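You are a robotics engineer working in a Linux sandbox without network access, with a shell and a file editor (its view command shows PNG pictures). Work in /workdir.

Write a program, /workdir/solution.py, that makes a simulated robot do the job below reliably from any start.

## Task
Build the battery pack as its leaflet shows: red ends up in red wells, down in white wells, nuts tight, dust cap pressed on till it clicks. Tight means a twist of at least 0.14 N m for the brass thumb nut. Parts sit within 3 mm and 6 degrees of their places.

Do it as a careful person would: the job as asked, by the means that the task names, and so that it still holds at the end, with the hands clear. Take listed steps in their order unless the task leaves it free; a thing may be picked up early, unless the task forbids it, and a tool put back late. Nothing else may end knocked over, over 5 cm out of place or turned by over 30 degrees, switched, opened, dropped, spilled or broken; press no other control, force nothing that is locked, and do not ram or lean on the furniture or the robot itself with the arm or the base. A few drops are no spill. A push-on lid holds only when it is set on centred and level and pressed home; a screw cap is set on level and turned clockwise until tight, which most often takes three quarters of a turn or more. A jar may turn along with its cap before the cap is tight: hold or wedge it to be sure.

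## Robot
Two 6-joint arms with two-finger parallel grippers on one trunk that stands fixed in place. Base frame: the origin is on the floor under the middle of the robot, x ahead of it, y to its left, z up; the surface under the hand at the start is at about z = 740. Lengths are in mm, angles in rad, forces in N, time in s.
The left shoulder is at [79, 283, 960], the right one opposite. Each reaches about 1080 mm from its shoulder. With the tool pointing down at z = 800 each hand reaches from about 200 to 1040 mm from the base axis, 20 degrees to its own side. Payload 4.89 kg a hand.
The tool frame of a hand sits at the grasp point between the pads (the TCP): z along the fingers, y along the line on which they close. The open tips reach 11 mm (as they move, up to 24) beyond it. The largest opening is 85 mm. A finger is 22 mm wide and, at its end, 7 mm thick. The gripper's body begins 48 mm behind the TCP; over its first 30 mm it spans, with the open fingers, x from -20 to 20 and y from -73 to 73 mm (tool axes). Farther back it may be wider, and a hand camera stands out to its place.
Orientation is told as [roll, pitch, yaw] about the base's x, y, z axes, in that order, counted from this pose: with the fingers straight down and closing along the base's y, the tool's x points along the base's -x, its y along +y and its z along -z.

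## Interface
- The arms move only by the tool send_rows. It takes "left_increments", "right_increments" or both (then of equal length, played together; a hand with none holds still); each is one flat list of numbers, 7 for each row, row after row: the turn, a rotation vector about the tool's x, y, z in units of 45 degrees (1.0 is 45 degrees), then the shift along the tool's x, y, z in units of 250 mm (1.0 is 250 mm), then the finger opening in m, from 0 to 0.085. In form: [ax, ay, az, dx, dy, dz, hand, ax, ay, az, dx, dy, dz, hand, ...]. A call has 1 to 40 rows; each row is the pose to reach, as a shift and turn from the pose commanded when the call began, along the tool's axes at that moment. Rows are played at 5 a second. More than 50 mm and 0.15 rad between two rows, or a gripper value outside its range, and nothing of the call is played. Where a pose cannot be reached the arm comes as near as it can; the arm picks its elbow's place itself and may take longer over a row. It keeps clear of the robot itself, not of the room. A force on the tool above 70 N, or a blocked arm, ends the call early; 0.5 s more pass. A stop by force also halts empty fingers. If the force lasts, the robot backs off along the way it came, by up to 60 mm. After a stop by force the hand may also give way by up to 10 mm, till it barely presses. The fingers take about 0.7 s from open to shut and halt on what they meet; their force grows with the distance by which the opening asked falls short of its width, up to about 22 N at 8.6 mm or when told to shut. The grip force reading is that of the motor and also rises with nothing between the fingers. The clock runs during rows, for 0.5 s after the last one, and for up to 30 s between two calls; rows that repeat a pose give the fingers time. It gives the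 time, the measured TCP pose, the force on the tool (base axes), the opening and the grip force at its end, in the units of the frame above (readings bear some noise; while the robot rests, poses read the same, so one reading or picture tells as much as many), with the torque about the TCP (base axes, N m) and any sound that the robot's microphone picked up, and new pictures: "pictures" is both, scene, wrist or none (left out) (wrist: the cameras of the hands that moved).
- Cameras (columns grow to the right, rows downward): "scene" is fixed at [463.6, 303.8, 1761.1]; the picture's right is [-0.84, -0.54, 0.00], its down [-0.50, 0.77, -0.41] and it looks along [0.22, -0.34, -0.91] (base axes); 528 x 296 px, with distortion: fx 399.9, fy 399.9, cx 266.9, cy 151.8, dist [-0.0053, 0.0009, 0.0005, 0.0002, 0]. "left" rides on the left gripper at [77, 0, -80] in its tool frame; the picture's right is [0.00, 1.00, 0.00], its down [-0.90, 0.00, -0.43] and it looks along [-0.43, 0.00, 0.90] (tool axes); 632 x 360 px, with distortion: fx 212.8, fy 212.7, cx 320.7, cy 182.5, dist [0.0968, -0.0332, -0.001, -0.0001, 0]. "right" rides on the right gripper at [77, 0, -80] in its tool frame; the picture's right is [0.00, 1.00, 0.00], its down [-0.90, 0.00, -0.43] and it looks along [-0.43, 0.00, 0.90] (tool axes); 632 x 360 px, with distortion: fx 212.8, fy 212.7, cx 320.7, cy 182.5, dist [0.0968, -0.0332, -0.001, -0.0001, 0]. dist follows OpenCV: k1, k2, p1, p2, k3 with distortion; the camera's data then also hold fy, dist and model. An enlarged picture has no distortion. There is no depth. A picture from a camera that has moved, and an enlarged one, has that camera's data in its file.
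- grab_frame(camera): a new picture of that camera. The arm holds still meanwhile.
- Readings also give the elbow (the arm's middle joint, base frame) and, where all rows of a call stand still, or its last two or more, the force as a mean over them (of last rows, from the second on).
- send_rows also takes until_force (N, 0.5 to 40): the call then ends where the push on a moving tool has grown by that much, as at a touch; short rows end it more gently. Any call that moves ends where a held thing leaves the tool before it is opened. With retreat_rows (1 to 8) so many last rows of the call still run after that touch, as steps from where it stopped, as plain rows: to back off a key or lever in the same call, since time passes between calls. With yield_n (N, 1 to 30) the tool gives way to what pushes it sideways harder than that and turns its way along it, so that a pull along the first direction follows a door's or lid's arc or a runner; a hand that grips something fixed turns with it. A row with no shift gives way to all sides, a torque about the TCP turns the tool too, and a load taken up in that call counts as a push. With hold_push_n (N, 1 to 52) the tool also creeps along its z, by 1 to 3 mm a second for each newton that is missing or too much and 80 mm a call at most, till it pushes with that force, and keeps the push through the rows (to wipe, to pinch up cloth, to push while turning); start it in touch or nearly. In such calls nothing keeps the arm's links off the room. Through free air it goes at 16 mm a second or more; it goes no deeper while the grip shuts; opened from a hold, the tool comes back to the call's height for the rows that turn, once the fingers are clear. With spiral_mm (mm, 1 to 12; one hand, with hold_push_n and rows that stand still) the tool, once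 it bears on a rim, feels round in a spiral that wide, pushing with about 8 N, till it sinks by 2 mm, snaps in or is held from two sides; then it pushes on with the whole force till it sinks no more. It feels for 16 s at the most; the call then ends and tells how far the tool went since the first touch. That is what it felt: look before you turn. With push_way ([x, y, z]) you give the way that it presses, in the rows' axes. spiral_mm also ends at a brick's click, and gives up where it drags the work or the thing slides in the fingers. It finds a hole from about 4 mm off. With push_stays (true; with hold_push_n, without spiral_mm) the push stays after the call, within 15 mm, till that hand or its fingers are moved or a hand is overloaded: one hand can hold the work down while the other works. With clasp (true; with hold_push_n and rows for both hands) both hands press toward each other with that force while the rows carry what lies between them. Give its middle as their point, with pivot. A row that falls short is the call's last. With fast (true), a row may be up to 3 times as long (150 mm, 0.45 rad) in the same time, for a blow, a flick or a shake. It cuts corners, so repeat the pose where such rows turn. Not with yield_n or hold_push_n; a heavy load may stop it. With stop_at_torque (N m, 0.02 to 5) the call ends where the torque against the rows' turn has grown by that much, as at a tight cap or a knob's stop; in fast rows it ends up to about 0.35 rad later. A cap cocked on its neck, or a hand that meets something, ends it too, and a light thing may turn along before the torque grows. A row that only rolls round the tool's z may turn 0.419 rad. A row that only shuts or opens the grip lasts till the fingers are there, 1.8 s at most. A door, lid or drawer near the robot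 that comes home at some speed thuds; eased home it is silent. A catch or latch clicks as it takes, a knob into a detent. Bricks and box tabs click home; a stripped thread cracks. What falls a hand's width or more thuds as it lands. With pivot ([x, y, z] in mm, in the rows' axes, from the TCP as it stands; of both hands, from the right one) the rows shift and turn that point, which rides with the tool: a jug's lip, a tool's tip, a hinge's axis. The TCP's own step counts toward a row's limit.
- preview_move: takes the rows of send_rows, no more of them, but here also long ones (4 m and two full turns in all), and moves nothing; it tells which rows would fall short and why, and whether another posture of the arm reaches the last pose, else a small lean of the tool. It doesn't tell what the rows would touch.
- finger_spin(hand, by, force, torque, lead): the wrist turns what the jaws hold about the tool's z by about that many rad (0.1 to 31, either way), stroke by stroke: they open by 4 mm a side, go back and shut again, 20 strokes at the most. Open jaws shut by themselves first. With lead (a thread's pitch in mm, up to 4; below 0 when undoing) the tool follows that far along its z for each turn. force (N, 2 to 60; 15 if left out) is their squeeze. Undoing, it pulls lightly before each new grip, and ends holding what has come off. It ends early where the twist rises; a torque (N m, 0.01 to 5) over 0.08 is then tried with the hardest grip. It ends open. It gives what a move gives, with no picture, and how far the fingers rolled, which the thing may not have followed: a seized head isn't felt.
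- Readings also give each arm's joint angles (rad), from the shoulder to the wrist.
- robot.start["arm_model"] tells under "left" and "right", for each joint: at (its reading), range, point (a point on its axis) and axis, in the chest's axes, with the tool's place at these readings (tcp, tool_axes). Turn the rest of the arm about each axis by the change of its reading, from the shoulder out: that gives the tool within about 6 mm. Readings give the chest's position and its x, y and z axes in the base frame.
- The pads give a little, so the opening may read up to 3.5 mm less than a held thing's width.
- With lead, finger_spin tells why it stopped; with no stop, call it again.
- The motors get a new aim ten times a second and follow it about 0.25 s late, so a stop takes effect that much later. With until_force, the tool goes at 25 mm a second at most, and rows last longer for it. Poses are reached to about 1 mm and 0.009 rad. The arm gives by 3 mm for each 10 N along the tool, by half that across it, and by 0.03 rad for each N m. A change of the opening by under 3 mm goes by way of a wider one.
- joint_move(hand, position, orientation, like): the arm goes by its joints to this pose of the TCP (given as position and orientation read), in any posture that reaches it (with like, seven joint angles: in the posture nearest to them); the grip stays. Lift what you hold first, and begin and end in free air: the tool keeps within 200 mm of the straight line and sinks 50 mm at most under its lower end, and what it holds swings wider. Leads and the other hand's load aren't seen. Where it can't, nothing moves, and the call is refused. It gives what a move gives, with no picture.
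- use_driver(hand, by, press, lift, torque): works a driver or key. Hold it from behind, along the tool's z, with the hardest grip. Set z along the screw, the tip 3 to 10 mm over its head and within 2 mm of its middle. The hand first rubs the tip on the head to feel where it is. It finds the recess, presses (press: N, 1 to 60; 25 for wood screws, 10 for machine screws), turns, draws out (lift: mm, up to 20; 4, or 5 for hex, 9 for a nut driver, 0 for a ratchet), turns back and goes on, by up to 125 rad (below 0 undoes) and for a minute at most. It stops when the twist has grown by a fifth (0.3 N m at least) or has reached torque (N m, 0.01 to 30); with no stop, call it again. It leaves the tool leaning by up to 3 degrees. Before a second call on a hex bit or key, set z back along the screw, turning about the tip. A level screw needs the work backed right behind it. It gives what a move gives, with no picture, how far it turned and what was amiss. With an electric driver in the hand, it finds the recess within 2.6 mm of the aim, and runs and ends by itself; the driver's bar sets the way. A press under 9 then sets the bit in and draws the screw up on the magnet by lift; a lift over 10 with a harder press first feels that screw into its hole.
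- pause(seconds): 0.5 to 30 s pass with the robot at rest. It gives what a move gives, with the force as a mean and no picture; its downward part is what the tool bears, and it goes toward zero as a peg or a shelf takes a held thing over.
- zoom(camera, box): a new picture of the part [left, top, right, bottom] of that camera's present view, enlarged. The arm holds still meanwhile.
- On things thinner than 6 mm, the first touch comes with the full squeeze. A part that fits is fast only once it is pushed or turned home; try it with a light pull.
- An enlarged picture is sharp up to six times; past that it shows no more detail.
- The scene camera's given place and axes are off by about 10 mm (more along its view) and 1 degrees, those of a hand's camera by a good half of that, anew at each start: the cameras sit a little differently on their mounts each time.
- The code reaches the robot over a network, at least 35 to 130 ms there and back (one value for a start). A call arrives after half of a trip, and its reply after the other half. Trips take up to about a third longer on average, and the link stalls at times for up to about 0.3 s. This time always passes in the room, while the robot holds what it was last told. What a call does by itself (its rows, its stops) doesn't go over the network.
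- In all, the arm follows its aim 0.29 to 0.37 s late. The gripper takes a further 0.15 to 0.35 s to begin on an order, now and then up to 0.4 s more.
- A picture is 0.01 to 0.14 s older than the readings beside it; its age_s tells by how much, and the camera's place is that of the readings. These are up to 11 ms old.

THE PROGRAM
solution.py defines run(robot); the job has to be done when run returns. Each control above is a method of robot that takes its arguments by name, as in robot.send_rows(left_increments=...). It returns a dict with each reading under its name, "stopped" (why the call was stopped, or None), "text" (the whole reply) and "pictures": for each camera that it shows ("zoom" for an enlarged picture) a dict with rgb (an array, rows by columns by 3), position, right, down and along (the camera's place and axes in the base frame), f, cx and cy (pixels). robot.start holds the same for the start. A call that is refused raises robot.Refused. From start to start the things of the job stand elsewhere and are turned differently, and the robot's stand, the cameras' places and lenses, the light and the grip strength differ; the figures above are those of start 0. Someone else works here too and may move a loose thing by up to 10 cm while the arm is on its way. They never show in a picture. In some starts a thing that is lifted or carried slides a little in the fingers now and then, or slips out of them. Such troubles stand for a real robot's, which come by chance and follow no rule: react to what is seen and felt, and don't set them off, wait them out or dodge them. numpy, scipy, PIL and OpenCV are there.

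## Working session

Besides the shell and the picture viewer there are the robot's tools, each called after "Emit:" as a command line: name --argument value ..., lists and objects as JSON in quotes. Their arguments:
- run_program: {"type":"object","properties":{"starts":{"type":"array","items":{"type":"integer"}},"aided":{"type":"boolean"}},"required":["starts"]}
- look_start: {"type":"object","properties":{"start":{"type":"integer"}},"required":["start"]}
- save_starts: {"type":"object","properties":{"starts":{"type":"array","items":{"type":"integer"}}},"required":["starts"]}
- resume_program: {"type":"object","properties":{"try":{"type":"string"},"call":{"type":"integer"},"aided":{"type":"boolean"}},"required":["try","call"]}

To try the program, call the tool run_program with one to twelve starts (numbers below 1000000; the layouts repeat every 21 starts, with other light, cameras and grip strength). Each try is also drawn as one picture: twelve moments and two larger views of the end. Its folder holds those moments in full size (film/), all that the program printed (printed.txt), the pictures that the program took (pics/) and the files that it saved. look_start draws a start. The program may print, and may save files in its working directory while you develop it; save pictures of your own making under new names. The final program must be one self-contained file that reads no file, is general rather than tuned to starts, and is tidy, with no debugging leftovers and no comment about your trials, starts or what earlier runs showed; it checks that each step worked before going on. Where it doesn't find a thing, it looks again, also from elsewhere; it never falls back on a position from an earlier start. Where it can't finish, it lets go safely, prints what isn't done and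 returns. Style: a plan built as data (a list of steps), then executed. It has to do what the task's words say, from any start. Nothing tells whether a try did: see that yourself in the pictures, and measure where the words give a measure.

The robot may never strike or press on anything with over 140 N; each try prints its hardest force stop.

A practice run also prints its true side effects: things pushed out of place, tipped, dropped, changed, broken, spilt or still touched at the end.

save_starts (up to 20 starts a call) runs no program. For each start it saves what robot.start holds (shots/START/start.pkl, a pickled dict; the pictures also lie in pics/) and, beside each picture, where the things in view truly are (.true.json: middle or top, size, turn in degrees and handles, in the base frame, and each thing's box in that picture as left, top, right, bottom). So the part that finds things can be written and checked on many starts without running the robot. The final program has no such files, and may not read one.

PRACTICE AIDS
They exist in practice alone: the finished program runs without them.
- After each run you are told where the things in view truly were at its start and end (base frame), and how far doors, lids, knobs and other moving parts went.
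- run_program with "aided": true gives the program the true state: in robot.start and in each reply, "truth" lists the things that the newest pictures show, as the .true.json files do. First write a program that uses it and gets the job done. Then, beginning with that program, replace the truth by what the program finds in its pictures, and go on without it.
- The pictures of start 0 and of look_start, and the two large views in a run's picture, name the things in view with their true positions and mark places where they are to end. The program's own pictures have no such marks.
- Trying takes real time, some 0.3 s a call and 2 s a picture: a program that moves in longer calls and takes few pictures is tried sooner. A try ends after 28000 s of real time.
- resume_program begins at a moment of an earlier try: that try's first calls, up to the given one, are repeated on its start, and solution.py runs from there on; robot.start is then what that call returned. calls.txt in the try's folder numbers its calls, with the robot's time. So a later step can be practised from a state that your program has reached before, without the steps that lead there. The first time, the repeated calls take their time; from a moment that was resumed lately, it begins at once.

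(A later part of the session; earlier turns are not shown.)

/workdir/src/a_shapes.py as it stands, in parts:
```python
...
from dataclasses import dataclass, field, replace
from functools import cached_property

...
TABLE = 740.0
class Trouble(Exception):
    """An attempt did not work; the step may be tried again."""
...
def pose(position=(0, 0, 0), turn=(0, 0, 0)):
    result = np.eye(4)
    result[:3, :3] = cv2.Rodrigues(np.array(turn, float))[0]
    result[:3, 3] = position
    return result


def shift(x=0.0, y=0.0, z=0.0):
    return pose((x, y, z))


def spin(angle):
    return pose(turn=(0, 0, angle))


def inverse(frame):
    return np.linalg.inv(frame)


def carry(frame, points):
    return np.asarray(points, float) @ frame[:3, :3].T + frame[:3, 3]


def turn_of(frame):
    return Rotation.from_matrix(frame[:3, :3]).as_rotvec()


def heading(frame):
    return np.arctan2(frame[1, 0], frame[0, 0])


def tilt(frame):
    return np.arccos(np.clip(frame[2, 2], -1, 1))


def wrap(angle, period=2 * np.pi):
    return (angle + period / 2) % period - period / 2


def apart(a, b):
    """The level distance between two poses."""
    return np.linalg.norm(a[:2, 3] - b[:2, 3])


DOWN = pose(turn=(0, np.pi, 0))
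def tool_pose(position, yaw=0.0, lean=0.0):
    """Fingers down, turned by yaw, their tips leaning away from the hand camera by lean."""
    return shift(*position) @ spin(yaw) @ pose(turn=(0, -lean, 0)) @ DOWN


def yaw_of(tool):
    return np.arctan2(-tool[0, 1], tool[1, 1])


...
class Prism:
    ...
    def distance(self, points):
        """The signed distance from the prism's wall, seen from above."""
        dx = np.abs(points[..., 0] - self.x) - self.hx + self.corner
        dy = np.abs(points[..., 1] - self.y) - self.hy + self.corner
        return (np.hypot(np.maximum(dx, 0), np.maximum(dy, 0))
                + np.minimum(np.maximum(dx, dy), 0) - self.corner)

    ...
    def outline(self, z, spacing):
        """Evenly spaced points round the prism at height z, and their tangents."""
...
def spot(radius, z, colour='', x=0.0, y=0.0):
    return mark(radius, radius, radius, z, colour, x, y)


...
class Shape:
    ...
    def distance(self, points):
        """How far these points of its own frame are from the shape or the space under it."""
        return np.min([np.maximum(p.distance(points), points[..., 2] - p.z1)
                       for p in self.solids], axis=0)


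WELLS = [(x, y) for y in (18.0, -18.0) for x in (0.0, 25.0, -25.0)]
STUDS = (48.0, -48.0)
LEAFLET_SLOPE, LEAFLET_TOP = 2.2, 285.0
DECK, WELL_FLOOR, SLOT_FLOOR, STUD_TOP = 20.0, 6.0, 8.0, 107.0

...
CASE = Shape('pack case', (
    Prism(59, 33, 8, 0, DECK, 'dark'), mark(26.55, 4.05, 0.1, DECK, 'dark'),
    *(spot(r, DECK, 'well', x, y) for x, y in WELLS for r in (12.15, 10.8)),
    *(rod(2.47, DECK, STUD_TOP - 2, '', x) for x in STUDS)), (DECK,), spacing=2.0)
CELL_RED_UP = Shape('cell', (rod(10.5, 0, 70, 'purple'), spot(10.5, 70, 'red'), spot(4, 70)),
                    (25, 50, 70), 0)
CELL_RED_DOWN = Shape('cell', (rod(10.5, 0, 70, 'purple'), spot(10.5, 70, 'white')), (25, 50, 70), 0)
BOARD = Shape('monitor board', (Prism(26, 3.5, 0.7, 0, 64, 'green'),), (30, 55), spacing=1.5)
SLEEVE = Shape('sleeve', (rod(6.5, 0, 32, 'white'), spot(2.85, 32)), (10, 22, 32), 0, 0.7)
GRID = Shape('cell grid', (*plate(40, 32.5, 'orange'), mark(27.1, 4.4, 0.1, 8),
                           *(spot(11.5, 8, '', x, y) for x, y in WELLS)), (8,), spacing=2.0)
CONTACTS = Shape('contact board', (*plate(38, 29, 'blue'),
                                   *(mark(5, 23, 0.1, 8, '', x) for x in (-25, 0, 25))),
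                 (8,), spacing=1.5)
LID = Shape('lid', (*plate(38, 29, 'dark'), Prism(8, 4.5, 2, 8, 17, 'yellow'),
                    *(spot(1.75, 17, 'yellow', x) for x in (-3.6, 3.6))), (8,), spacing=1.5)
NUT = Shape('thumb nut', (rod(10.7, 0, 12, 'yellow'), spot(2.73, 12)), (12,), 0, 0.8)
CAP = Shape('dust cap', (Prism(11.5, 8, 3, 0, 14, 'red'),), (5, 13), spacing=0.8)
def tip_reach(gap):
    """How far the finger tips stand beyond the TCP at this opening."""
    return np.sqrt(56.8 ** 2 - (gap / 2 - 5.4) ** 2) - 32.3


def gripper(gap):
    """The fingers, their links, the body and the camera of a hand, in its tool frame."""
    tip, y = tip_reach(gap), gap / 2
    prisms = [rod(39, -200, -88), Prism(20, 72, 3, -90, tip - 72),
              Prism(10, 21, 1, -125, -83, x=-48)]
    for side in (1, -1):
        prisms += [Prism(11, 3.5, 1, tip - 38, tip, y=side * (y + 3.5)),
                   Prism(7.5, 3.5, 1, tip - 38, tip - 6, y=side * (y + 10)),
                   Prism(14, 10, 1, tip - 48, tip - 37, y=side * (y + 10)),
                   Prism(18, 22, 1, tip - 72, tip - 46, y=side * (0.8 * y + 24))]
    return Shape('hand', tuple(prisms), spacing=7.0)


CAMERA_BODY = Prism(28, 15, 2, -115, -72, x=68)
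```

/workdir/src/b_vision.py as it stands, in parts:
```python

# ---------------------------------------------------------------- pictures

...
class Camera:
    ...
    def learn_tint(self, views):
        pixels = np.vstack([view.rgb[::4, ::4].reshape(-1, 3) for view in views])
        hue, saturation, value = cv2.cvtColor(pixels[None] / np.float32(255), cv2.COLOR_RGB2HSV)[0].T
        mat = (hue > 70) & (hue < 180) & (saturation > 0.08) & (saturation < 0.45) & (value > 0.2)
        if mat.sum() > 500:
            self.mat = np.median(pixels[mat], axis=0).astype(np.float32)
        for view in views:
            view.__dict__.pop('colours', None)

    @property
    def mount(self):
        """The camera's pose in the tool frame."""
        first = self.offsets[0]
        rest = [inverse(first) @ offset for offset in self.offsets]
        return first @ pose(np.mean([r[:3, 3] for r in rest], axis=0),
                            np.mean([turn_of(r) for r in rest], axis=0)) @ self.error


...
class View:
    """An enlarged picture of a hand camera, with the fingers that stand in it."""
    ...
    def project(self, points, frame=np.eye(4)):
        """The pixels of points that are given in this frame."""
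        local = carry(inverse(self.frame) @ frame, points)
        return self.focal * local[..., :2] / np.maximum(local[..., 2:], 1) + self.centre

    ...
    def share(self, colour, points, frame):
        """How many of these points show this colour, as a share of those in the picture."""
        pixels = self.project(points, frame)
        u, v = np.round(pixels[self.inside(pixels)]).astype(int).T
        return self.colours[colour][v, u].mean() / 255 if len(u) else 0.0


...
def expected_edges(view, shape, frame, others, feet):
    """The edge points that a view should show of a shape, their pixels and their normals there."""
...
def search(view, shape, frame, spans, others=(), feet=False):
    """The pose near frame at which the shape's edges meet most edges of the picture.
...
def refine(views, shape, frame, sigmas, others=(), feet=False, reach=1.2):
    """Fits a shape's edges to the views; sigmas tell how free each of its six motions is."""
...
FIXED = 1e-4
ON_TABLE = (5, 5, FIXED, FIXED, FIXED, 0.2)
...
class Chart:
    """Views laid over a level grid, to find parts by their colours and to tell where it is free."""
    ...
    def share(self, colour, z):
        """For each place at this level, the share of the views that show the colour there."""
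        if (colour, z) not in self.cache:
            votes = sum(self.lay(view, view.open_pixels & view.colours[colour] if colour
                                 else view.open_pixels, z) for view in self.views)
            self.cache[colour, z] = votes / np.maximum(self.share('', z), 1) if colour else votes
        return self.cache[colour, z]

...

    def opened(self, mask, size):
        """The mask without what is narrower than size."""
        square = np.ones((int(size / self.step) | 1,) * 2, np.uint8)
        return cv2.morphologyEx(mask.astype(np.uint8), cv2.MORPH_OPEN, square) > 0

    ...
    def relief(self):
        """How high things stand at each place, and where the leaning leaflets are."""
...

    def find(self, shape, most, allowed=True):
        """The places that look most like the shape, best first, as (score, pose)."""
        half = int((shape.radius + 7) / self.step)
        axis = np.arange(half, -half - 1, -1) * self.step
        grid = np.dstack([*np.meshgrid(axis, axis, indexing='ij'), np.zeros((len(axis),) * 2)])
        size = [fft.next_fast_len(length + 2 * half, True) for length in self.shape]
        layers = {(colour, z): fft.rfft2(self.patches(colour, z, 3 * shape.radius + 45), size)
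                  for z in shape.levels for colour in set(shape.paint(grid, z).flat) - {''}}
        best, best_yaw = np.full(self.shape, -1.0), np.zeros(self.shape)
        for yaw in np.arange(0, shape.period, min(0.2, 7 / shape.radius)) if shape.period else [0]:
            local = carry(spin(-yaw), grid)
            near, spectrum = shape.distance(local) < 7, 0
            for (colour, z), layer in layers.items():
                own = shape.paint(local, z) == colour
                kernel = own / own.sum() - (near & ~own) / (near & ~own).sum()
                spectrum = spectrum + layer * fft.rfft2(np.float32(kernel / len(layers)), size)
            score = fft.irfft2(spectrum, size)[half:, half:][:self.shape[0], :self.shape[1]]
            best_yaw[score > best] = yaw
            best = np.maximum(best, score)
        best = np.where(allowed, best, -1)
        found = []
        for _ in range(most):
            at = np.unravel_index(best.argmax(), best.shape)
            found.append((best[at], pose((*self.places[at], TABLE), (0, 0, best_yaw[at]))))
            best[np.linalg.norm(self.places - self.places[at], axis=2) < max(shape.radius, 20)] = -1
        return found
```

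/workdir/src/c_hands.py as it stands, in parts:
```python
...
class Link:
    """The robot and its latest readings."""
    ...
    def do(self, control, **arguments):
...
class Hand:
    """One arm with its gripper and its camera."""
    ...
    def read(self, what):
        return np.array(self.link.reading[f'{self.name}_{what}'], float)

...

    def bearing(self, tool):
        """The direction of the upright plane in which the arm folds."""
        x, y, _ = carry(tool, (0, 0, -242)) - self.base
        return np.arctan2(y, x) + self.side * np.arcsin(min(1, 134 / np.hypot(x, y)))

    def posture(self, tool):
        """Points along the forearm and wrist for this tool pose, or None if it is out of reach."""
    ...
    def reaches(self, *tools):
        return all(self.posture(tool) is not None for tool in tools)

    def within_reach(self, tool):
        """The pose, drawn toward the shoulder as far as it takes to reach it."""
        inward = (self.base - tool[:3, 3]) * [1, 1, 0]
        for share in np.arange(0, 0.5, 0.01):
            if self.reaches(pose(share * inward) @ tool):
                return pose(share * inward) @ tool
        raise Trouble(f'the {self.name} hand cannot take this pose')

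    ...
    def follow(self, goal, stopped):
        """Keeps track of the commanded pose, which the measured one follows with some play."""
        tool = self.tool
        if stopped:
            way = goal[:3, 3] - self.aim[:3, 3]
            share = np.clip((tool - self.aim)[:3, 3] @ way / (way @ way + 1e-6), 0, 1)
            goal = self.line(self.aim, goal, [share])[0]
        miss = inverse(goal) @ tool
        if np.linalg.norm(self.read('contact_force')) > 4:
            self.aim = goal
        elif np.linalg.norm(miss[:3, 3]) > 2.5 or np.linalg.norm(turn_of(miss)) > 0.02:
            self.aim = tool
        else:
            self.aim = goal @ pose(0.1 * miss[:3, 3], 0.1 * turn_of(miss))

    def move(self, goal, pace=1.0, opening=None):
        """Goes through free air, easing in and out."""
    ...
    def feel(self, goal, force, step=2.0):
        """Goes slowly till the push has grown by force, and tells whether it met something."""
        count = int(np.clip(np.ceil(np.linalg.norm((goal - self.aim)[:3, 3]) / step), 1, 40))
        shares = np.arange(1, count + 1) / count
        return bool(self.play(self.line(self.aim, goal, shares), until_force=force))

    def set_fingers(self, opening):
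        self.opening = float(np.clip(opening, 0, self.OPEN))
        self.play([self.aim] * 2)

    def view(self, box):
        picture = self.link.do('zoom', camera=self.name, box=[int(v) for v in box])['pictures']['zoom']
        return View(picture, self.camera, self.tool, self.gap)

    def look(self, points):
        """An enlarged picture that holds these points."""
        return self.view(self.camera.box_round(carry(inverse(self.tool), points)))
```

```bash
cd /workdir && cat > src/d_bench.py <<'E'


# ---------------------------------------------------------------- what stands where

KIT = {GRID: 1, CONTACTS: 1, LID: 1, BOARD: 1, CELL_RED_UP: 4, CELL_RED_DOWN: 2,
       CAP: 1, NUT: 2, SLEEVE: 2}
SURVEY_POSES = [(560, 320, 0), (690, 220, 0), (800, 320, 0.2), (800, 110, 0.2), (560, 110, 0)]
SURVEY_BOX = (96, 0, 536, 250)
CALIBRATION_POSES = [(0, 15, 250), (-1.55, 15, 165), (0, -55, 165), (1.55, 15, 165)]


@dataclass(eq=False)
class Part:
    shape: Shape
    pose: np.ndarray
    likely: bool = True     # among the best matches, as many as the kit has


def corners(shape, frame, margin):
    """Points that enclose a shape with a margin."""
    points = [[p.x + sx * (p.hx + margin), p.y + sy * (p.hy + margin), z] for p in shape.solids
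              for sx in (1, -1) for sy in (1, -1) for z in (p.z0, p.z1)]
    return carry(frame, points)


def top_points(shape, frame):
    return carry(frame, np.vstack([p.outline(p.z1, 4)[0] for p in shape.solids]))


def clearance(hand, tool, opening, points):
    """How near the hand, coming in along its fingers, and its arm get to these points."""
    links = hand.posture(tool)
    if links is None:
        return -np.inf
    local = carry(inverse(tool), points)
    local = local[np.linalg.norm(local[:, :2], axis=1) < 140]
    camera = np.maximum(CAMERA_BODY.distance(local), local[:, 2] - CAMERA_BODY.z1)
    high = points[points[:, 2] > TABLE + 90]
    arm = np.linalg.norm(high[:, None] - links, axis=2) - 65
    return min(values.min(initial=40) for values in (gripper(opening).distance(local), camera, arm))


class Bench:
    """The table as the hand cameras have shown it."""

    def __init__(self, robot):
        link = Link(robot)
        self.hands = [Hand(link, 'left'), Hand(link, 'right')]
        self.case = None
        self.fitted = []                    # (shape, pose in the case's frame)
        self.loose = []
        self.mistaken = []                  # matches that a close look has refuted
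        self.ground = np.zeros((0, 3))      # points on top of all that is not a part
        self.mat = None                     # its two far corners

    @property
    def pack(self):
        return [(CASE, self.case)] + [(shape, self.case @ seat) for shape, seat in self.fitted]

    def other(self, hand):
        return self.hands[hand is self.hands[0]]

    def things(self, but=None):
        """The (shape, pose) pairs of all parts on the table."""
        return self.pack + [(p.shape, p.pose) for p in self.loose if p is not but and p.likely]

    def obstacles(self, but=None):
        points = np.vstack([self.ground] + [top_points(*thing) for thing in self.things(but)])
        if but is not None:
            points = points[but.shape.distance(carry(inverse(but.pose), points) * [1, 1, 0]) > 5]
        return points

    # ---- getting about

    def safe_height(self, hand):
        """The height of the TCP at which the hand and its load clear the studs."""
        hang = carry(hand.grip, (0, 0, 0))[2] if hand.held else 0
        return TABLE + STUD_TOP + 14 + max(hang, 30)

    def lifted(self, hand, tool):
        return hand.within_reach(shift(z=max(0, self.safe_height(hand) - tool[2, 3])) @ tool)

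    def travel(self, hand, goal, opening=None, alone=True):
        """Goes up, across and down, round the leaflets, with the other arm out of the way."""
        if alone:
            self.park(self.other(hand))
        start, end = self.lifted(hand, hand.aim), self.lifted(hand, goal)
        tall = self.ground[self.ground[:, 2] > TABLE + STUD_TOP]

        def room(way):
            return min(clearance(hand, tool @ shift(z=30), Hand.OPEN, tall)
                       for a, b in zip(way, way[1:]) for tool in hand.line(a, b, np.arange(1, 8) / 8))

        middle = hand.line(start, end, [0.5])[0]
        ways = [[start, end]] + [[start, shift(-back, 0, 30) @ middle, end] for back in (70, 160)]
        way = ways[0] if room(ways[0]) > 12 else max(ways, key=room)
        for tool in [*way, goal]:
            if not np.allclose(tool, hand.aim, atol=0.02) and (tool is not start or
                                                              tool[2, 3] > hand.aim[2, 3] + 3):
                hand.move(tool, opening=None if tool is start else opening)

    def park(self, hand):
        if np.linalg.norm((hand.aim - hand.rest)[:3, 3]) > 10:
            self.travel(hand, hand.rest, alone=False)

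    # ---- surveying

    def survey(self):
        """Looks over the whole table and notes the case, the loose parts and all else."""
        views = []
        for hand in self.hands:
            for x, y, lean in SURVEY_POSES:
                self.travel(hand, tool_pose((x, y * hand.side, 1060), 0, lean), Hand.OPEN)
                views.append(hand.view(SURVEY_BOX))
            if self.case is None:
                hand.camera.learn_tint(views[-len(SURVEY_POSES):])
        if self.case is None:
            self.find_case(views)
        wide = Chart(views, (730, 0), np.array([430, 700]), 4.0)
        heights, leaflets = wide.relief()
        mat = wide.places[wide.mat()]
        self.mat = mat.min(0), mat.max(0)
        chart = Chart(views, np.mean(self.mat, axis=0), np.ptp(mat, axis=0) / 2 + 40)
        self.loose = []
        self.find_parts(chart, KIT, ~chart.taken_from(wide, leaflets))
        sparse = (np.indices(wide.shape) % 3 == 0).all(0)
        standing = (heights > 0) & (sparse | chart.covers(wide.places) & ~leaflets)
        self.ground = np.c_[wide.places[standing], TABLE + heights[standing]]
        for thing in self.things():
            self.clear_ground(*thing)

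    def clear_ground(self, shape, frame):
        level = carry(inverse(frame), self.ground) * [1, 1, 0]
        self.ground = self.ground[shape.distance(level) > 7]

    def find_case(self, views):
        """Finds the case, and calibrates each camera on it."""
        wide = Chart(views, (730, 0), np.array([430, 700]), 4.0)
        guess = wide.find(CASE, 1, wide.mat() & ~wide.relief()[1])[0][1]
        for hand in reversed(self.hands):
            looks = []
            for yaw, back, height in CALIBRATION_POSES:
                spot_above = pose(guess[:3, 3], (0, 0, yaw)) @ tool_pose((-back, 0, height))
                self.travel(hand, hand.within_reach(spot_above))
                looks.append(hand.look(corners(CASE, guess, 25)))
            guesses = [Chart([view], guess[:2, 3], 110).find(CASE, 1)[0][1] for view in looks]
            guess = calibrate(looks, [nearest_turn(g, guess, np.pi) for g in guesses])
        self.case = guess

    def find_parts(self, chart, wanted, allowed=True):
        """Adds the best matches for the parts that are still to be fitted to the loose parts."""
        level = np.dstack([chart.places, np.full(chart.shape, TABLE)])

        def outside(shape, frame):
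            return shape.distance(carry(inverse(frame), level)) > 6

        for thing in self.things():
            allowed = allowed & outside(*thing)
        for shape, count in wanted.items():
            count -= sum(fitted is shape for fitted, _ in self.fitted)
            matches = [(score, frame) for score, frame in chart.find(shape, 8, allowed)
                       if not any(p.shape is shape and apart(p.pose, frame) < 10 for p in self.mistaken)]
            for rank, (score, frame) in enumerate(matches[:max(count, 0) + 3]):
                if score > 0.1:
                    self.loose.append(Part(shape, frame, rank < count))
                    if rank < count:
                        allowed = allowed & outside(shape, frame)

    # ---- measuring from close by

    def measure_case(self, hand):
        """Brings the pose of the case up to date."""
        view = hand.look(corners(CASE, self.case, 8))
        others = self.pack[1:] + hand.load
        fit = refine([view], CASE, self.case, ON_TABLE, others)
        for span in (6, 30, 110):
            if fit.support > 0.6:
                break
            if span > 6:
                view = hand.look(corners(CASE, self.case, span))
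            guess = Chart([view], self.case[:2, 3], span + 70).find(CASE, 1)[0][1]
            guess = nearest_turn(guess, self.case, np.pi) if span > 6 else self.case
            guess = search(view, CASE, guess, {0: (6, 1.5), 1: (6, 1.5), 5: (0.15, 0.03)}, others)
            others = [(shape, guess @ seat) for shape, seat in self.fitted] + hand.load
            fit = refine([view], CASE, guess, ON_TABLE, others, reach=2.0)
        note('case', fit, self.case)
        if fit.support < 0.5:
            raise Trouble('the case is not where it was')
        self.case = fit.pose
        return view

    def measure_part(self, hand, part):
        """Measures a loose part from above, and tells whether it is there."""
        shape, others = part.shape, self.things(but=part)
        view = hand.look(corners(shape, part.pose, 22))
        score, guess = Chart([view], part.pose[:2, 3], shape.radius + 30, 1.0).find(
            shape, 1, near=(part.pose, 20))[0]
        guess = nearest_turn(guess, part.pose, shape.period)
        raised = shape in (CELL_RED_UP, CELL_RED_DOWN, BOARD)
        spans = {0: (6, 1), 1: (6, 1), 5: (0.15 if shape.period else 0, 0.025)}
        fits = [refine([view], shape, search(view, shape, shift(z=z) @ guess, spans, others),
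                       ON_TABLE, others) for z in ((0, HOLDER_FLOOR) if raised else (0,))]
        fit = max(fits, key=lambda fit: fit.support)
        note(f'part {score:.2f}', fit, part.pose, shape, view)
        if score < 0.12 or fit.support < 0.5:
            return None
        part.pose = nearest_turn(fit.pose, part.pose, shape.period)
        return view

    def look_round_for(self, hand, part):
        """Searches the surroundings for a part that is not where it was seen."""
        self.loose.remove(part)
        self.mistaken.append(part)
        view = hand.look(corners(part.shape, part.pose, 120))
        chart = Chart([view], part.pose[:2, 3], 130)
        known = [Part(p.shape, p.pose) for p in self.loose]
        level = np.dstack([chart.places, np.full(chart.shape, TABLE)])
        allowed = np.ones(chart.shape, bool)
        for shape, frame in self.things():
            allowed &= shape.distance(carry(inverse(frame), level)) > 6
        score, frame = chart.find(part.shape, 1, allowed)[0]
        if part.likely and score > 0.3 and apart(frame, part.pose) > 10:
            self.loose.insert(0, Part(part.shape, frame))

    def measure_grip(self, hand):
        """Measures how the held part sits in the fingers."""
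        shape = hand.held
        view = hand.look(corners(shape, hand.tool @ hand.grip, 6))
        axes = np.abs(hand.grip[:3, :3].T)
        sigmas = np.r_[axes @ [4, 1, 3], axes @ [0.01, 0.15, 0.01]]
        if not shape.period:
            sigmas[5] = FIXED
        expected = view.tool @ hand.grip
        fit = refine([view], shape, expected, sigmas, feet=True)
        if fit.support < 0.7:
            along, about = axes[:, 0].argmax(), 3 + axes[:, 1].argmax()
            spans = {along: (9, 1), 2: (10, 1), about: (0.4, 0.03)}
            guess = search(view, shape, expected, spans, feet=True)
            fit = max(fit, refine([view], shape, guess, sigmas, feet=True), key=lambda f: f.support)
        note('grip', fit, expected, shape, view)
        if fit.support < 0.45:
            raise Trouble(f'the {shape.name} is not clear in the fingers')
        hand.grip = inverse(view.tool) @ fit.pose
E
cat > src/e_skills.py <<'E'


# ---------------------------------------------------------------- taking parts up

@dataclass(frozen=True)
class Hold:
    """A way to grip a part."""
    width: float
    tips: float             # height of the finger tips over the part's foot
    turn: float = 0.0       # from the part's y to the line on which the fingers close
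    aside: float = 0.0      # from the part's middle, across that line

    def tool(self, lean):
        tips = (self.aside, 0, self.tips + 11 * abs(np.sin(lean)))
        return spin(self.turn) @ tool_pose(tips, 0, lean) @ shift(z=-tip_reach(self.width))

    @property
    def opening(self):
        return min(self.width + 13, Hand.OPEN)


def plate_holds(length, width):
    return [Hold(width, 1.3), Hold(length, 1.3, np.pi / 2, -24)]


HOLDS = {CELL_RED_UP: [Hold(21, 58)], CELL_RED_DOWN: [Hold(21, 58)],
         BOARD: [Hold(7, 58), Hold(52, 50, np.pi / 2)], SLEEVE: [Hold(13, 22)],
         GRID: plate_holds(80, 65), CONTACTS: plate_holds(76, 58), LID: plate_holds(76, 58),
         NUT: [Hold(21.4, 3)], CAP: [Hold(16, 5), Hold(23, 5, np.pi / 2)]}
HOVER = 105


@dataclass
class Grasp:
    cost: float
    hand: Hand
    part: Part
    hold: Hold
    turn: float
    lean: float

    @property
    def tool(self):
        return self.part.pose @ spin(self.turn) @ self.hold.tool(self.lean)


def seat_for(bench, hand, grip, step):
    """The best of a step's seats that the hand can serve with this grip, or None."""
    best, best_cost = None, np.inf
    for turn in step.turns:
        seat = step.seat @ spin(turn)
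        tool = bench.case @ seat @ inverse(grip)
        above = shift(z=STUD_TOP + 14 - seat[2, 3]) @ tool
        crosswise = step.crosswise and abs((inverse(bench.case) @ tool)[0, 1]) > 0.5
        if tilt(tool @ DOWN) < 0.12 and hand.reaches(tool, above) and not crosswise:
            cost = abs(wrap(yaw_of(tool) - hand.bearing(tool)))
            if cost < best_cost:
                best, best_cost = seat, cost
    return best


def choose_grasp(bench, parts, step):
    """The grasp with most room that, if possible, needs no second grasp."""
    grasps = []
    for part in parts:
        points = bench.obstacles(but=part)
        turns = np.arange(0, 2 * np.pi, part.shape.period or np.pi / 12)
        for lean in (0, 0.15, -0.15, 0.3, -0.3, 0.45, -0.45, 0.6, -0.6):
            if grasps and min(g.cost for g in grasps) < 20 + 20 * abs(lean) - 20 * (lean == 0):
                break
            for hand, hold, turn in itertools.product(bench.hands, HOLDS[part.shape], turns):
                grasp = Grasp(0, hand, part, hold, turn, lean)
                tool = grasp.tool
                if not hand.reaches(tool, shift(z=20) @ tool):
                    continue
                room = clearance(hand, tool, hold.opening, points)
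                direct = not hold.aside and (part.shape is not step.shape or seat_for(
                    bench, hand, inverse(hold.tool(lean)), step) is not None)
                grasp.cost = (8 * max(0, 5 - room) + 0.3 * max(0, 20 - room) + 20 * abs(lean)
                              + (0 if direct and not lean else 20)
                              + abs(wrap(yaw_of(tool) - hand.bearing(tool)))
                              + 3 * (hand.side * tool[1, 3] < -50)
                              + 2 * HOLDS[part.shape].index(hold))
                grasps.append(grasp)
    if not grasps:
        raise Trouble(f'no hand reaches the {step.shape.name}')
    return min(grasps, key=lambda grasp: grasp.cost)


def take(bench, grasp):
    """Picks a part up; returns False if it has to be sought or planned for anew."""
    hand, part, hold = grasp.hand, grasp.part, grasp.hold
    shape, planned = part.shape, part.pose
    bench.travel(hand, hand.within_reach(grasp.tool @ shift(z=-HOVER)), Hand.OPEN)
    first = bench.measure_part(hand, part)
    if first is None:
        bench.look_round_for(hand, part)
        return False
    if apart(planned, part.pose) > 8 or not hand.reaches(grasp.tool):
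        return False
    bite = shape.height - hold.tips
    hand.move(hand.within_reach(grasp.tool @ shift(z=-bite - 45)), opening=hold.opening)
    hand.move(grasp.tool @ shift(z=-bite - 10))
    second = hand.look(corners(shape, part.pose, 8))
    sigmas = (3, 3, 3 if shape.height > 50 else FIXED, FIXED, FIXED, 0.1 if shape.period else FIXED)
    fit = refine([second], shape, part.pose, ON_TABLE, bench.things(but=part), reach=2.0)
    if fit.support < 0.45:
        note('gone', fit, part.pose, shape, second)
        return False
    fit = refine([first, second], shape, part.pose, sigmas, bench.things(but=part), reach=2.0)
    note('near', fit, part.pose, shape, second)
    part.pose = fit.pose
    hand.move(grasp.tool @ shift(z=-bite - 5))
    if hand.feel(grasp.tool, 4, 3) and (inverse(hand.aim) @ grasp.tool)[2, 3] > 2.5:
        hand.move(hand.aim @ shift(z=-bite - 10))
        raise Trouble(f'the fingers met something beside the {shape.name}')
    hand.set_fingers(0)
    grip = inverse(hand.tool) @ part.pose @ spin(grasp.turn)
    grip[1, 3] = 0
    note(f'gap {hand.gap:.1f}')
    if not hold.width - 4.5 < hand.gap < hold.width + 2:
        hand.set_fingers(hold.opening)
        hand.move(hand.aim @ shift(z=-bite - 10))
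        raise Trouble(f'the fingers did not close on the {shape.name}')
    hand.held, hand.grip = shape, grip
    bench.loose.remove(part)
    bench.clear_ground(shape, part.pose)
    hand.move(shift(z=20) @ hand.aim, pace=0.3)
    return True


def release(hand, widen=6.0):
    hand.set_fingers(hand.gap + widen + 1)
    hand.held = None


def set_aside(bench, hand):
    """Stands the held part on a free spot of the mat that is in easy reach."""
    shape, points = hand.held, bench.obstacles()
    points = points[points[:, 2] > TABLE + 5]
    low, high = bench.mat
    options = []
    for x, y in itertools.product(np.arange(low[0] + 70, 780, 25), np.arange(low[1] + 70, high[1] - 70, 25)):
        room = np.linalg.norm(points[:, :2] - (x, y), axis=1).min() - shape.radius
        options.append((-min(room, 60) + 0.03 * np.hypot(x - 600, y), x, y))
    for _, x, y in sorted(options)[:40]:
        places = [pose((x, y, TABLE), (0, 0, yaw)) for yaw in np.arange(12) * np.pi / 6]
        tools = [(place @ inverse(hand.grip), place) for place in places]
        tools = [(tool, place) for tool, place in tools if clearance(hand, tool, 85, points) > 8
                 and hand.reaches(shift(z=130) @ tool)]
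        if tools:
            break
    else:
        raise Trouble(f'there is no free spot for the {shape.name}')
    place = min(tools, key=lambda t: abs(wrap(yaw_of(t[0]) - hand.bearing(t[0]))))[1]
    bench.travel(hand, shift(z=30) @ place @ inverse(hand.grip))
    bench.measure_grip(hand)
    hand.move(shift(z=6) @ place @ inverse(hand.grip))
    hand.feel(shift(z=-4) @ place @ inverse(hand.grip), 2.5, 1.5)
    release(hand, 10)
    bench.loose.insert(0, Part(shape, place))
    hand.move(hand.aim @ shift(z=-45), pace=0.5)


MEETING = pose((540, 0, 1050), (0, 0, np.radians(30)))


def turn_over(bench, giver):
    """Passes a cell to the other hand, which grips its other end."""
    taker, hold = bench.other(giver), HOLDS[giver.held][0]
    nominal = inverse(hold.tool(0))
    flip = shift(z=giver.held.height) @ pose(turn=(np.pi, 0, 0))
    cell = MEETING @ pose(turn=(-giver.side * np.pi / 2, 0, 0)) @ shift(z=-giver.held.height / 2)
    bench.travel(giver, pose(cell[:3, 2] * 100) @ cell @ inverse(giver.grip))
    bench.measure_grip(giver)
    bench.travel(taker, cell @ flip @ inverse(nominal) @ shift(z=-50), hold.opening + 6, alone=False)
    giver.move(cell @ inverse(giver.grip))
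    bench.measure_grip(giver)
    goal = nearest_turn(giver.tool @ giver.grip, cell, 0) @ flip @ inverse(nominal)
    taker.move(goal @ shift(z=-20))
    if taker.feel(goal, 4, 3):
        taker.move(goal @ shift(z=-50))
        raise Trouble('the hands did not meet')
    taker.set_fingers(0)
    note(f'gap {taker.gap:.1f}', taker.read('contact_force'))
    if abs(taker.gap - giver.gap) > 3:
        taker.set_fingers(hold.opening)
        taker.move(goal @ shift(z=-50))
        raise Trouble('the cell was not taken over')
    taker.held = CELL_RED_DOWN if giver.held is CELL_RED_UP else CELL_RED_UP
    taker.grip = nominal
    release(giver, 14)
    giver.move(giver.aim @ shift(z=-110))
    bench.park(giver)
    bench.measure_grip(taker)
    return taker


def fetch(bench, step):
    """Ends with the step's part in a hand that can serve its seat."""
    surveys = 0
    for _ in range(14):
        hand = next((hand for hand in bench.hands if hand.held), None)
        if hand is None:
            kind = [p for p in bench.loose if p.shape.name == step.shape.name]
            ranks = [[p for p in kind if p.likely and p.shape is step.shape],
                     [p for p in kind if p.likely], kind[:1]]
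            if kind:
                take(bench, choose_grasp(bench, next(filter(None, ranks)), step))
            elif surveys < 2:
                surveys += 1
                bench.survey()
        elif hand.held is not step.shape:
            turn_over(bench, hand)
        elif seat_for(bench, hand, hand.grip, step) is None:
            set_aside(bench, hand)
        else:
            return hand, seat_for(bench, hand, hand.grip, step)
    raise Trouble(f'no {step.shape.name} could be taken up')


# ---------------------------------------------------------------- fitting parts

def search_offsets(spacing):
    """Small shifts to try one after another, the nearest first."""
    offsets = [(0.0, 0.0)] * 2
    for ring in (1, 2, 3):
        angles = np.arange(6 * ring) * 2 * np.pi / (6 * ring) * (1 + 2 * ring + (ring == 1) * 2)
        offsets += [(ring * spacing * np.cos(a), ring * spacing * np.sin(a)) for a in angles]
    return offsets


def lower_in(bench, hand, step, seat):
    """Brings the held part over its seat and lowers it till it is home."""
    def tool_at(z, offset=(0, 0)):
        return bench.case @ shift(*offset, z - seat[2, 3]) @ seat @ inverse(hand.grip)

    def part_now():
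        return inverse(bench.case @ seat) @ hand.tool @ hand.grip

    above = tool_at(STUD_TOP + 14)
    bench.travel(hand, above)
    bench.measure_grip(hand)
    bench.measure_case(hand)
    level = step.mouth
    hand.move(tool_at(max(level + 10, min(85, STUD_TOP))))
    hand.move(tool_at(level + 4), pace=0.6)
    bench.measure_grip(hand)
    for offset in search_offsets(0.6):
        hand.move(tool_at(level + 2, offset))
        before = part_now()[:3, 3]
        touched = hand.feel(tool_at(step.depth, offset), 3, 1.5)
        height = part_now()[2, 3]
        note(f'peck {np.round(offset, 1)} from {before.round(2)} to {part_now()[:3, 3].round(2)}', touched,
             hand.read('contact_force'), hand.read('ft_torque'))
        if not touched or height + seat[2, 3] < step.home:
            return
        level = height + seat[2, 3]
    raise Trouble(f'the {step.shape.name} does not go in')


def check_seated(bench, hand, step, seat):
    """Looks at a part that has been let go, and notes it as fitted."""
    bench.travel(hand, bench.lifted(hand, shift(z=90) @ hand.aim), Hand.OPEN)
    expected = bench.case @ seat
    view = hand.look(corners(step.shape, expected, 8))
    guess = search(view, step.shape, expected, {0: (2, 1), 1: (2, 1), 2: (10, 1)}, bench.pack)
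    fit = refine([view], step.shape, guess, (2, 2, 5, 0.02, 0.02, 0.05), bench.pack)
    note('seated', fit, expected, step.shape, view)
    bench.fitted.append((step.shape, seat))


def insert(bench, step):
    hand, seat = fetch(bench, step)
    lower_in(bench, hand, step, seat)
    release(hand, 4)
    hand.move(shift(z=25) @ hand.aim, pace=0.4)
    check_seated(bench, hand, step, seat)


def screw_on(bench, step):
    hand, seat = fetch(bench, step)
    lower_in(bench, hand, step, seat)
    for _ in range(3):
        reply = hand.link.do('finger_spin', hand=hand.name, by=31, force=30, torque=0.2, lead=2.0)
        note(reply['text'])
        hand.aim = hand.tool
        break
    hand.held = None
    hand.opening = hand.gap
    hand.move(shift(z=25) @ hand.aim, pace=0.4)
    check_seated(bench, hand, step, seat)


def press_on(bench, step):
    hand, seat = fetch(bench, step)
    lower_in(bench, hand, step, seat)
    hand.feel(shift(z=-15) @ hand.aim, 30, 1)
    note(hand.link.reading['text'])
    release(hand, 4)
    hand.move(shift(z=25) @ hand.aim, pace=0.4)
    check_seated(bench, hand, step, seat)
E
cat > src/f_plan.py <<'E'


# ---------------------------------------------------------------- the plan

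@dataclass(frozen=True)
class Step:
    text: str
    skill: object
    shape: Shape
    seat: np.ndarray            # the part's final pose in the case's frame
    mouth: float                # height of its foot where it begins to engage
    home: float                 # a touch below this height means that it is in
    depth: float                # it is not lowered beyond this height
    turns: tuple = (0, np.pi)   # turns about its upright axis that leave the seat the same
    crosswise: bool = True      # the fingers have room only when they close across the case


def red_wells(bench):
    """For each well, whether it is red rather than white."""
    hand = min(bench.hands, key=lambda hand: np.linalg.norm(hand.base - bench.case[:3, 3]))
    bench.travel(hand, hand.within_reach(tool_pose(bench.case[:3, 3] + (50, 0, 165))))
    view = bench.measure_case(hand)
    rings = [spot(11.4, DECK, '', x, y).outline(DECK, 1.0)[0] for x, y in WELLS]
    shares = [view.share('red', ring, bench.case) for ring in rings]
    note('wells', np.round(shares, 2))
    return [share > 0.3 for share in shares]


def make_plan(reds):
    plan = [Step(f'cell {number}', insert, CELL_RED_UP if red else CELL_RED_DOWN,
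                 shift(x, y, WELL_FLOOR), DECK, DECK - 6, 0)
            for number, ((x, y), red) in enumerate(zip(WELLS, reds), 1)]
    plan.append(Step('monitor board', insert, BOARD, shift(z=SLOT_FLOOR), DECK, DECK - 1.5, 0))
    plan += [Step(f'sleeve {number}', insert, SLEEVE, shift(x, 0, DECK), STUD_TOP, 30, DECK + 3)
             for number, x in enumerate(STUDS, 1)]
    plan += [Step('cell grid', insert, GRID, shift(z=52), STUD_TOP, 55, 48),
             Step('contact board', insert, CONTACTS, shift(z=75), STUD_TOP, 79, 70),
             Step('lid', insert, LID, shift(z=83), STUD_TOP, 87, 78)]
    plan += [Step(f'thumb nut {number}', screw_on, NUT, shift(x, 0, 91), STUD_TOP, 106, 90,
                  tuple(np.arange(8) * np.pi / 4), False) for number, x in enumerate(STUDS, 1)]
    plan.append(Step('dust cap', press_on, CAP, shift(z=91), 100, 98.5, 88, crosswise=False))
    return plan


def run(robot):
    bench = Bench(robot)
    bench.survey()
    plan = make_plan(red_wells(bench))
    for step in plan:
        note('==', step.text)
        for attempt in range(3):
            try:
                step.skill(bench, step)
                break
            except Trouble as trouble:
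                print(f'{step.text}: {trouble}')
        else:
            return
    for hand in bench.hands:
        bench.park(hand)
E
python3 - <<'E'
p='/workdir/src/a_shapes.py'
s=open(p).read()
s=s.replace('''def apart(a, b):''','''def nearest_turn(frame, like, period):
    """The pose, turned about its own z by whole periods (0: freely) to be most like the other."""
    angle = heading(inverse(frame) @ like)
    return frame @ spin(angle - wrap(angle, period) if period else angle)


def apart(a, b):''')
s=s.replace("LEAFLET_SLOPE, LEAFLET_TOP = 2.2, 285.0\n","HOLDER_FLOOR, LEAFLET_SLOPE, LEAFLET_TOP = 5.0, 2.2, 285.0\n")
s=s.replace("def gripper(gap):","@lru_cache\ndef gripper(gap):").replace("import cached_property","import cached_property, lru_cache")
open(p,'w').write(s)
p='/workdir/src/b_vision.py'
s=open(p).read()
s=s.replace('''    def opened(self, mask, size):''','''    def covers(self, places):
        return ((places >= self.corner) & (places <= self.places[-1, -1])).all(-1)

    def taken_from(self, other, values):
        """The values of another chart at this chart's places."""
        index = np.round((self.places - other.corner) / other.step).astype(int)
        return values[tuple(np.moveaxis(index.clip(0, np.array(other.shape) - 1), -1, 0))]

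    def opened(self, mask, size):''')
s=s.replace("def find(self, shape, most, allowed=True):","def find(self, shape, most, allowed=True, near=None):")
s=s.replace("near, spectrum = shape.distance(local) < 7, 0","close, spectrum = shape.distance(local) < 7, 0").replace("(near & ~own) / (near & ~own).sum()","(close & ~own) / (close & ~own).sum()")
s=s.replace("        best = np.where(allowed, best, -1)\n","        if near:\n            allowed = allowed & (np.linalg.norm(self.places - near[0][:2, 3], axis=2) < near[1])\n        best = np.where(allowed, best, -1)\n")
open(p,'w').write(s)
p='/workdir/src/c_hands.py'
s=open(p).read()
s=s.replace('''    def bearing(self, tool):''','''    @property
    def load(self):
        """The held part and its pose, as a list that may be empty."""
        return [(self.held, self.tool @ self.grip)] if self.held else []

    def bearing(self, tool):''')
s=s.replace("return View(picture, self.camera, self.tool, self.gap)","return View(picture, self.camera, self.tool, round(self.gap))")
open(p,'w').write(s)
E
cat > dev/hook.py <<'E'


# ---- development hook
import pickle, time as _time, traceback
np.set_printoptions(precision=2, suppress=True, linewidth=200)
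_S = dict(n=0, link=None, log=[], t0=_time.time(), bench=None)
_F = open('log.txt', 'w')
def note(text, *rest):
    t = _S['link'].reading['time_s'] if _S['link'] else 0
    if rest and isinstance(rest[0], Fit):
        fit, before = rest[:2]
        d = inverse(before) @ fit.pose
        line = f'{text} sup {fit.support:.2f}/{fit.count} at {fit.pose[:3, 3]} d {d[:3, 3]} {np.degrees(turn_of(d))}'
        shape = rest[2] if len(rest) > 2 else CASE
        view = rest[3] if len(rest) > 3 else _S['view']
        _S['n'] += 1
        im = view.rgb.copy()
        pts = [view.project(m[1], fit.pose) for m in fit.matches if m[0] is view]
        pts = pts[0] if pts else expected_edges(view, shape, fit.pose, (), False)[1]
        for u, v in pts:
            cv2.circle(im, (int(round(u * 16)), int(round(v * 16))), 12, (255, 0, 255) if shape.name != 'cell' else (0, 255, 255), -1, cv2.LINE_AA, 4)
        cv2.putText(im, f"{_S['n']} {text} {fit.support:.2f}", (5, 18), 0, 0.6, (0, 0, 0), 2)
        cv2.imwrite(f"o{_S['n']:03d}.jpg", im[..., ::-1])
        line = f"#{_S['n']} v{view.index} " + line
    else:
        line = ' '.join(str(x) for x in (text, *rest))
    _F.write(f"{t:6.1f} c{_S.get('calls', 0)} {line}\n"); _F.flush()
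_do = Link.do
def _do2(self, control, **a):
    _S['link'] = self
    r = _do(self, control, **a)
    _S['calls'] = _S.get('calls', 0) + 1
    if r.get('stopped') and 'until_force' not in a: note('STOP', r['stopped'])
    for k in r:
        if 'sound' in k or 'hear' in k: note('SOUND', k, r[k])
    return r
Link.do = _do2
_view = Hand.view
def _view2(self, box):
    picture = self.link.do('zoom', camera=self.name, box=[int(v) for v in box])['pictures']['zoom']
    v = View(picture, self.camera, self.tool, round(self.gap))
    v.index = len(_S['log'])
    pic = {k: x for k, x in picture.items() if k != 'rgb'}
    _S['log'].append(dict(pic=pic, call=_S['calls'], side=self.name, tool=self.tool, gap=self.gap, error=self.camera.error, mat=self.camera.mat,
                          held=self.held and [k for k, x in globals().items() if x is self.held][0], grip=self.grip, truth=self.link.reading.get('truth')))
    _S['view'] = v
    return v
Hand.view = _view2
_cal = calibrate
def calibrate(views, guesses):
    case = _cal(views, guesses); c = views[0].camera
    note('calib', c.error[:3, 3], turn_of(c.error) * 1000, case[:2, 3], round(np.degrees(heading(case)), 2))
    return case
_take = take
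def take(bench, g):
    note(f'grasp {g.hand.name} {g.part.shape.name} at {g.part.pose[:2, 3]} cost {g.cost:.1f} yaw {yaw_of(g.tool):.2f} lean {g.lean} w {g.hold.width}')
    return _take(bench, g)
_survey = Bench.survey
def _survey2(self):
    _S['bench'] = self
    _survey(self)
    note('survey', [(p.shape.name[:7], *p.pose[:2, 3].astype(int).tolist()) for p in self.loose if p.likely])
Bench.survey = _survey2
_print = print
def print(*a):
    note('PRINT', *a); _print(*a)
_run = run
def run(robot):
    try:
        _run(robot)
    except Exception:
        note(traceback.format_exc()); _print(traceback.format_exc()[-700:])
    finally:
        note('real', round(_time.time() - _S['t0']), 'cpu', round(_time.process_time()))
        pickle.dump(_S['log'], open('views.pkl', 'wb'))
E
cat > mk.py <<'E'
import glob,sys,re
text=''.join(open(f).read() for f in sorted(glob.glob('/workdir/src/[a-z]_*.py')))
for extra in sys.argv[1:]: text+=open(f'/workdir/dev/{extra}.py').read()
open('/workdir/solution.py','w').write(text)
compile(text,'solution.py','exec')
print(len(text.splitlines()),'lines')
E
python3 mk.py hook; python3 -m pyflakes solution.py 2>/dev/null | head
```

```text
1521 lines
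```

Emit:
run_program --starts '[0]' --aided true

```text
start 0: the program ran to its end; ended at 889 s after 515 calls; force stops 0; side effects: none; picture: runs/007_start0/film.png
truly, at the start (base frame, mm): pack case middle [592.0, -43.0, 793.0], turned -91.0 degrees; purple cell middle [705.0, 77.0, 775.0], turned 111.0 degrees; purple cell middle [647.0, 202.0, 780.0], turned -40.0 degrees; purple cell middle [921.0, 244.0, 775.0], turned -111.0 degrees; purple cell middle [699.0, 254.0, 780.0], turned 60.0 degrees; purple cell middle [804.0, -11.0, 775.0], turned 31.0 degrees; purple cell middle [699.0, -34.0, 775.0], turned 39.0 degrees; green monitor board middle [857.0, 269.0, 777.0], turned -85.0 degrees; white sleeve middle [761.0, 32.0, 756.0], turned 12.0 degrees; white sleeve middle [800.0, 97.0, 756.0], turned -84.0 degrees; orange cell grid middle [718.0, -152.0, 744.0], turned -103.0 degrees; blue contact board middle [744.0, -332.0, 744.0], turned 40.0 degrees; grey pack lid middle [590.0, -225.0, 748.0], turned 33.0 degrees; brass thumb nut middle [854.0, -117.0, 746.0], turned 68.0 degrees; brass thumb nut middle [615.0, -323.0, 746.0], turned 56.0 degrees; red dust cap middle [681.0, 34.0, 747.0], turned 137.0 degrees
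truly, at the end (base frame, mm): pack case middle [592.0, -43.0, 793.0], turned -91.0 degrees; purple cell middle [575.0, -18.0, 780.0], turned 35.0 degrees; purple cell middle [611.0, -18.0, 780.0], turned -115.0 degrees; purple cell middle [574.0, -67.0, 780.0], turned 158.0 degrees; purple cell middle [575.0, -42.0, 780.0], turned -31.0 degrees; purple cell middle [610.0, -68.0, 780.0], turned -107.0 degrees; purple cell middle [611.0, -43.0, 780.0], turned -21.0 degrees; green monitor board middle [857.0, 269.0, 777.0], turned -85.0 degrees; white sleeve middle [761.0, 32.0, 756.0], turned 12.0 degrees; white sleeve middle [800.0, 97.0, 756.0], turned -84.0 degrees; orange cell grid middle [718.0, -152.0, 744.0], turned -103.0 degrees; blue contact board middle [744.0, -332.0, 744.0], turned 40.0 degrees; grey pack lid middle [590.0, -225.0, 748.0], turned 33.0 degrees; brass thumb nut middle [854.0, -117.0, 746.0], turned 68.0 degrees; brass thumb nut middle [615.0, -323.0, 746.0], turned 56.0 degrees; red dust cap middle [681.0, 34.0, 747.0], turned 137.0 degrees
monitor board: no monitor board could be taken up
monitor board: no monitor board could be taken up
monitor board: no monitor board could be taken up
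```

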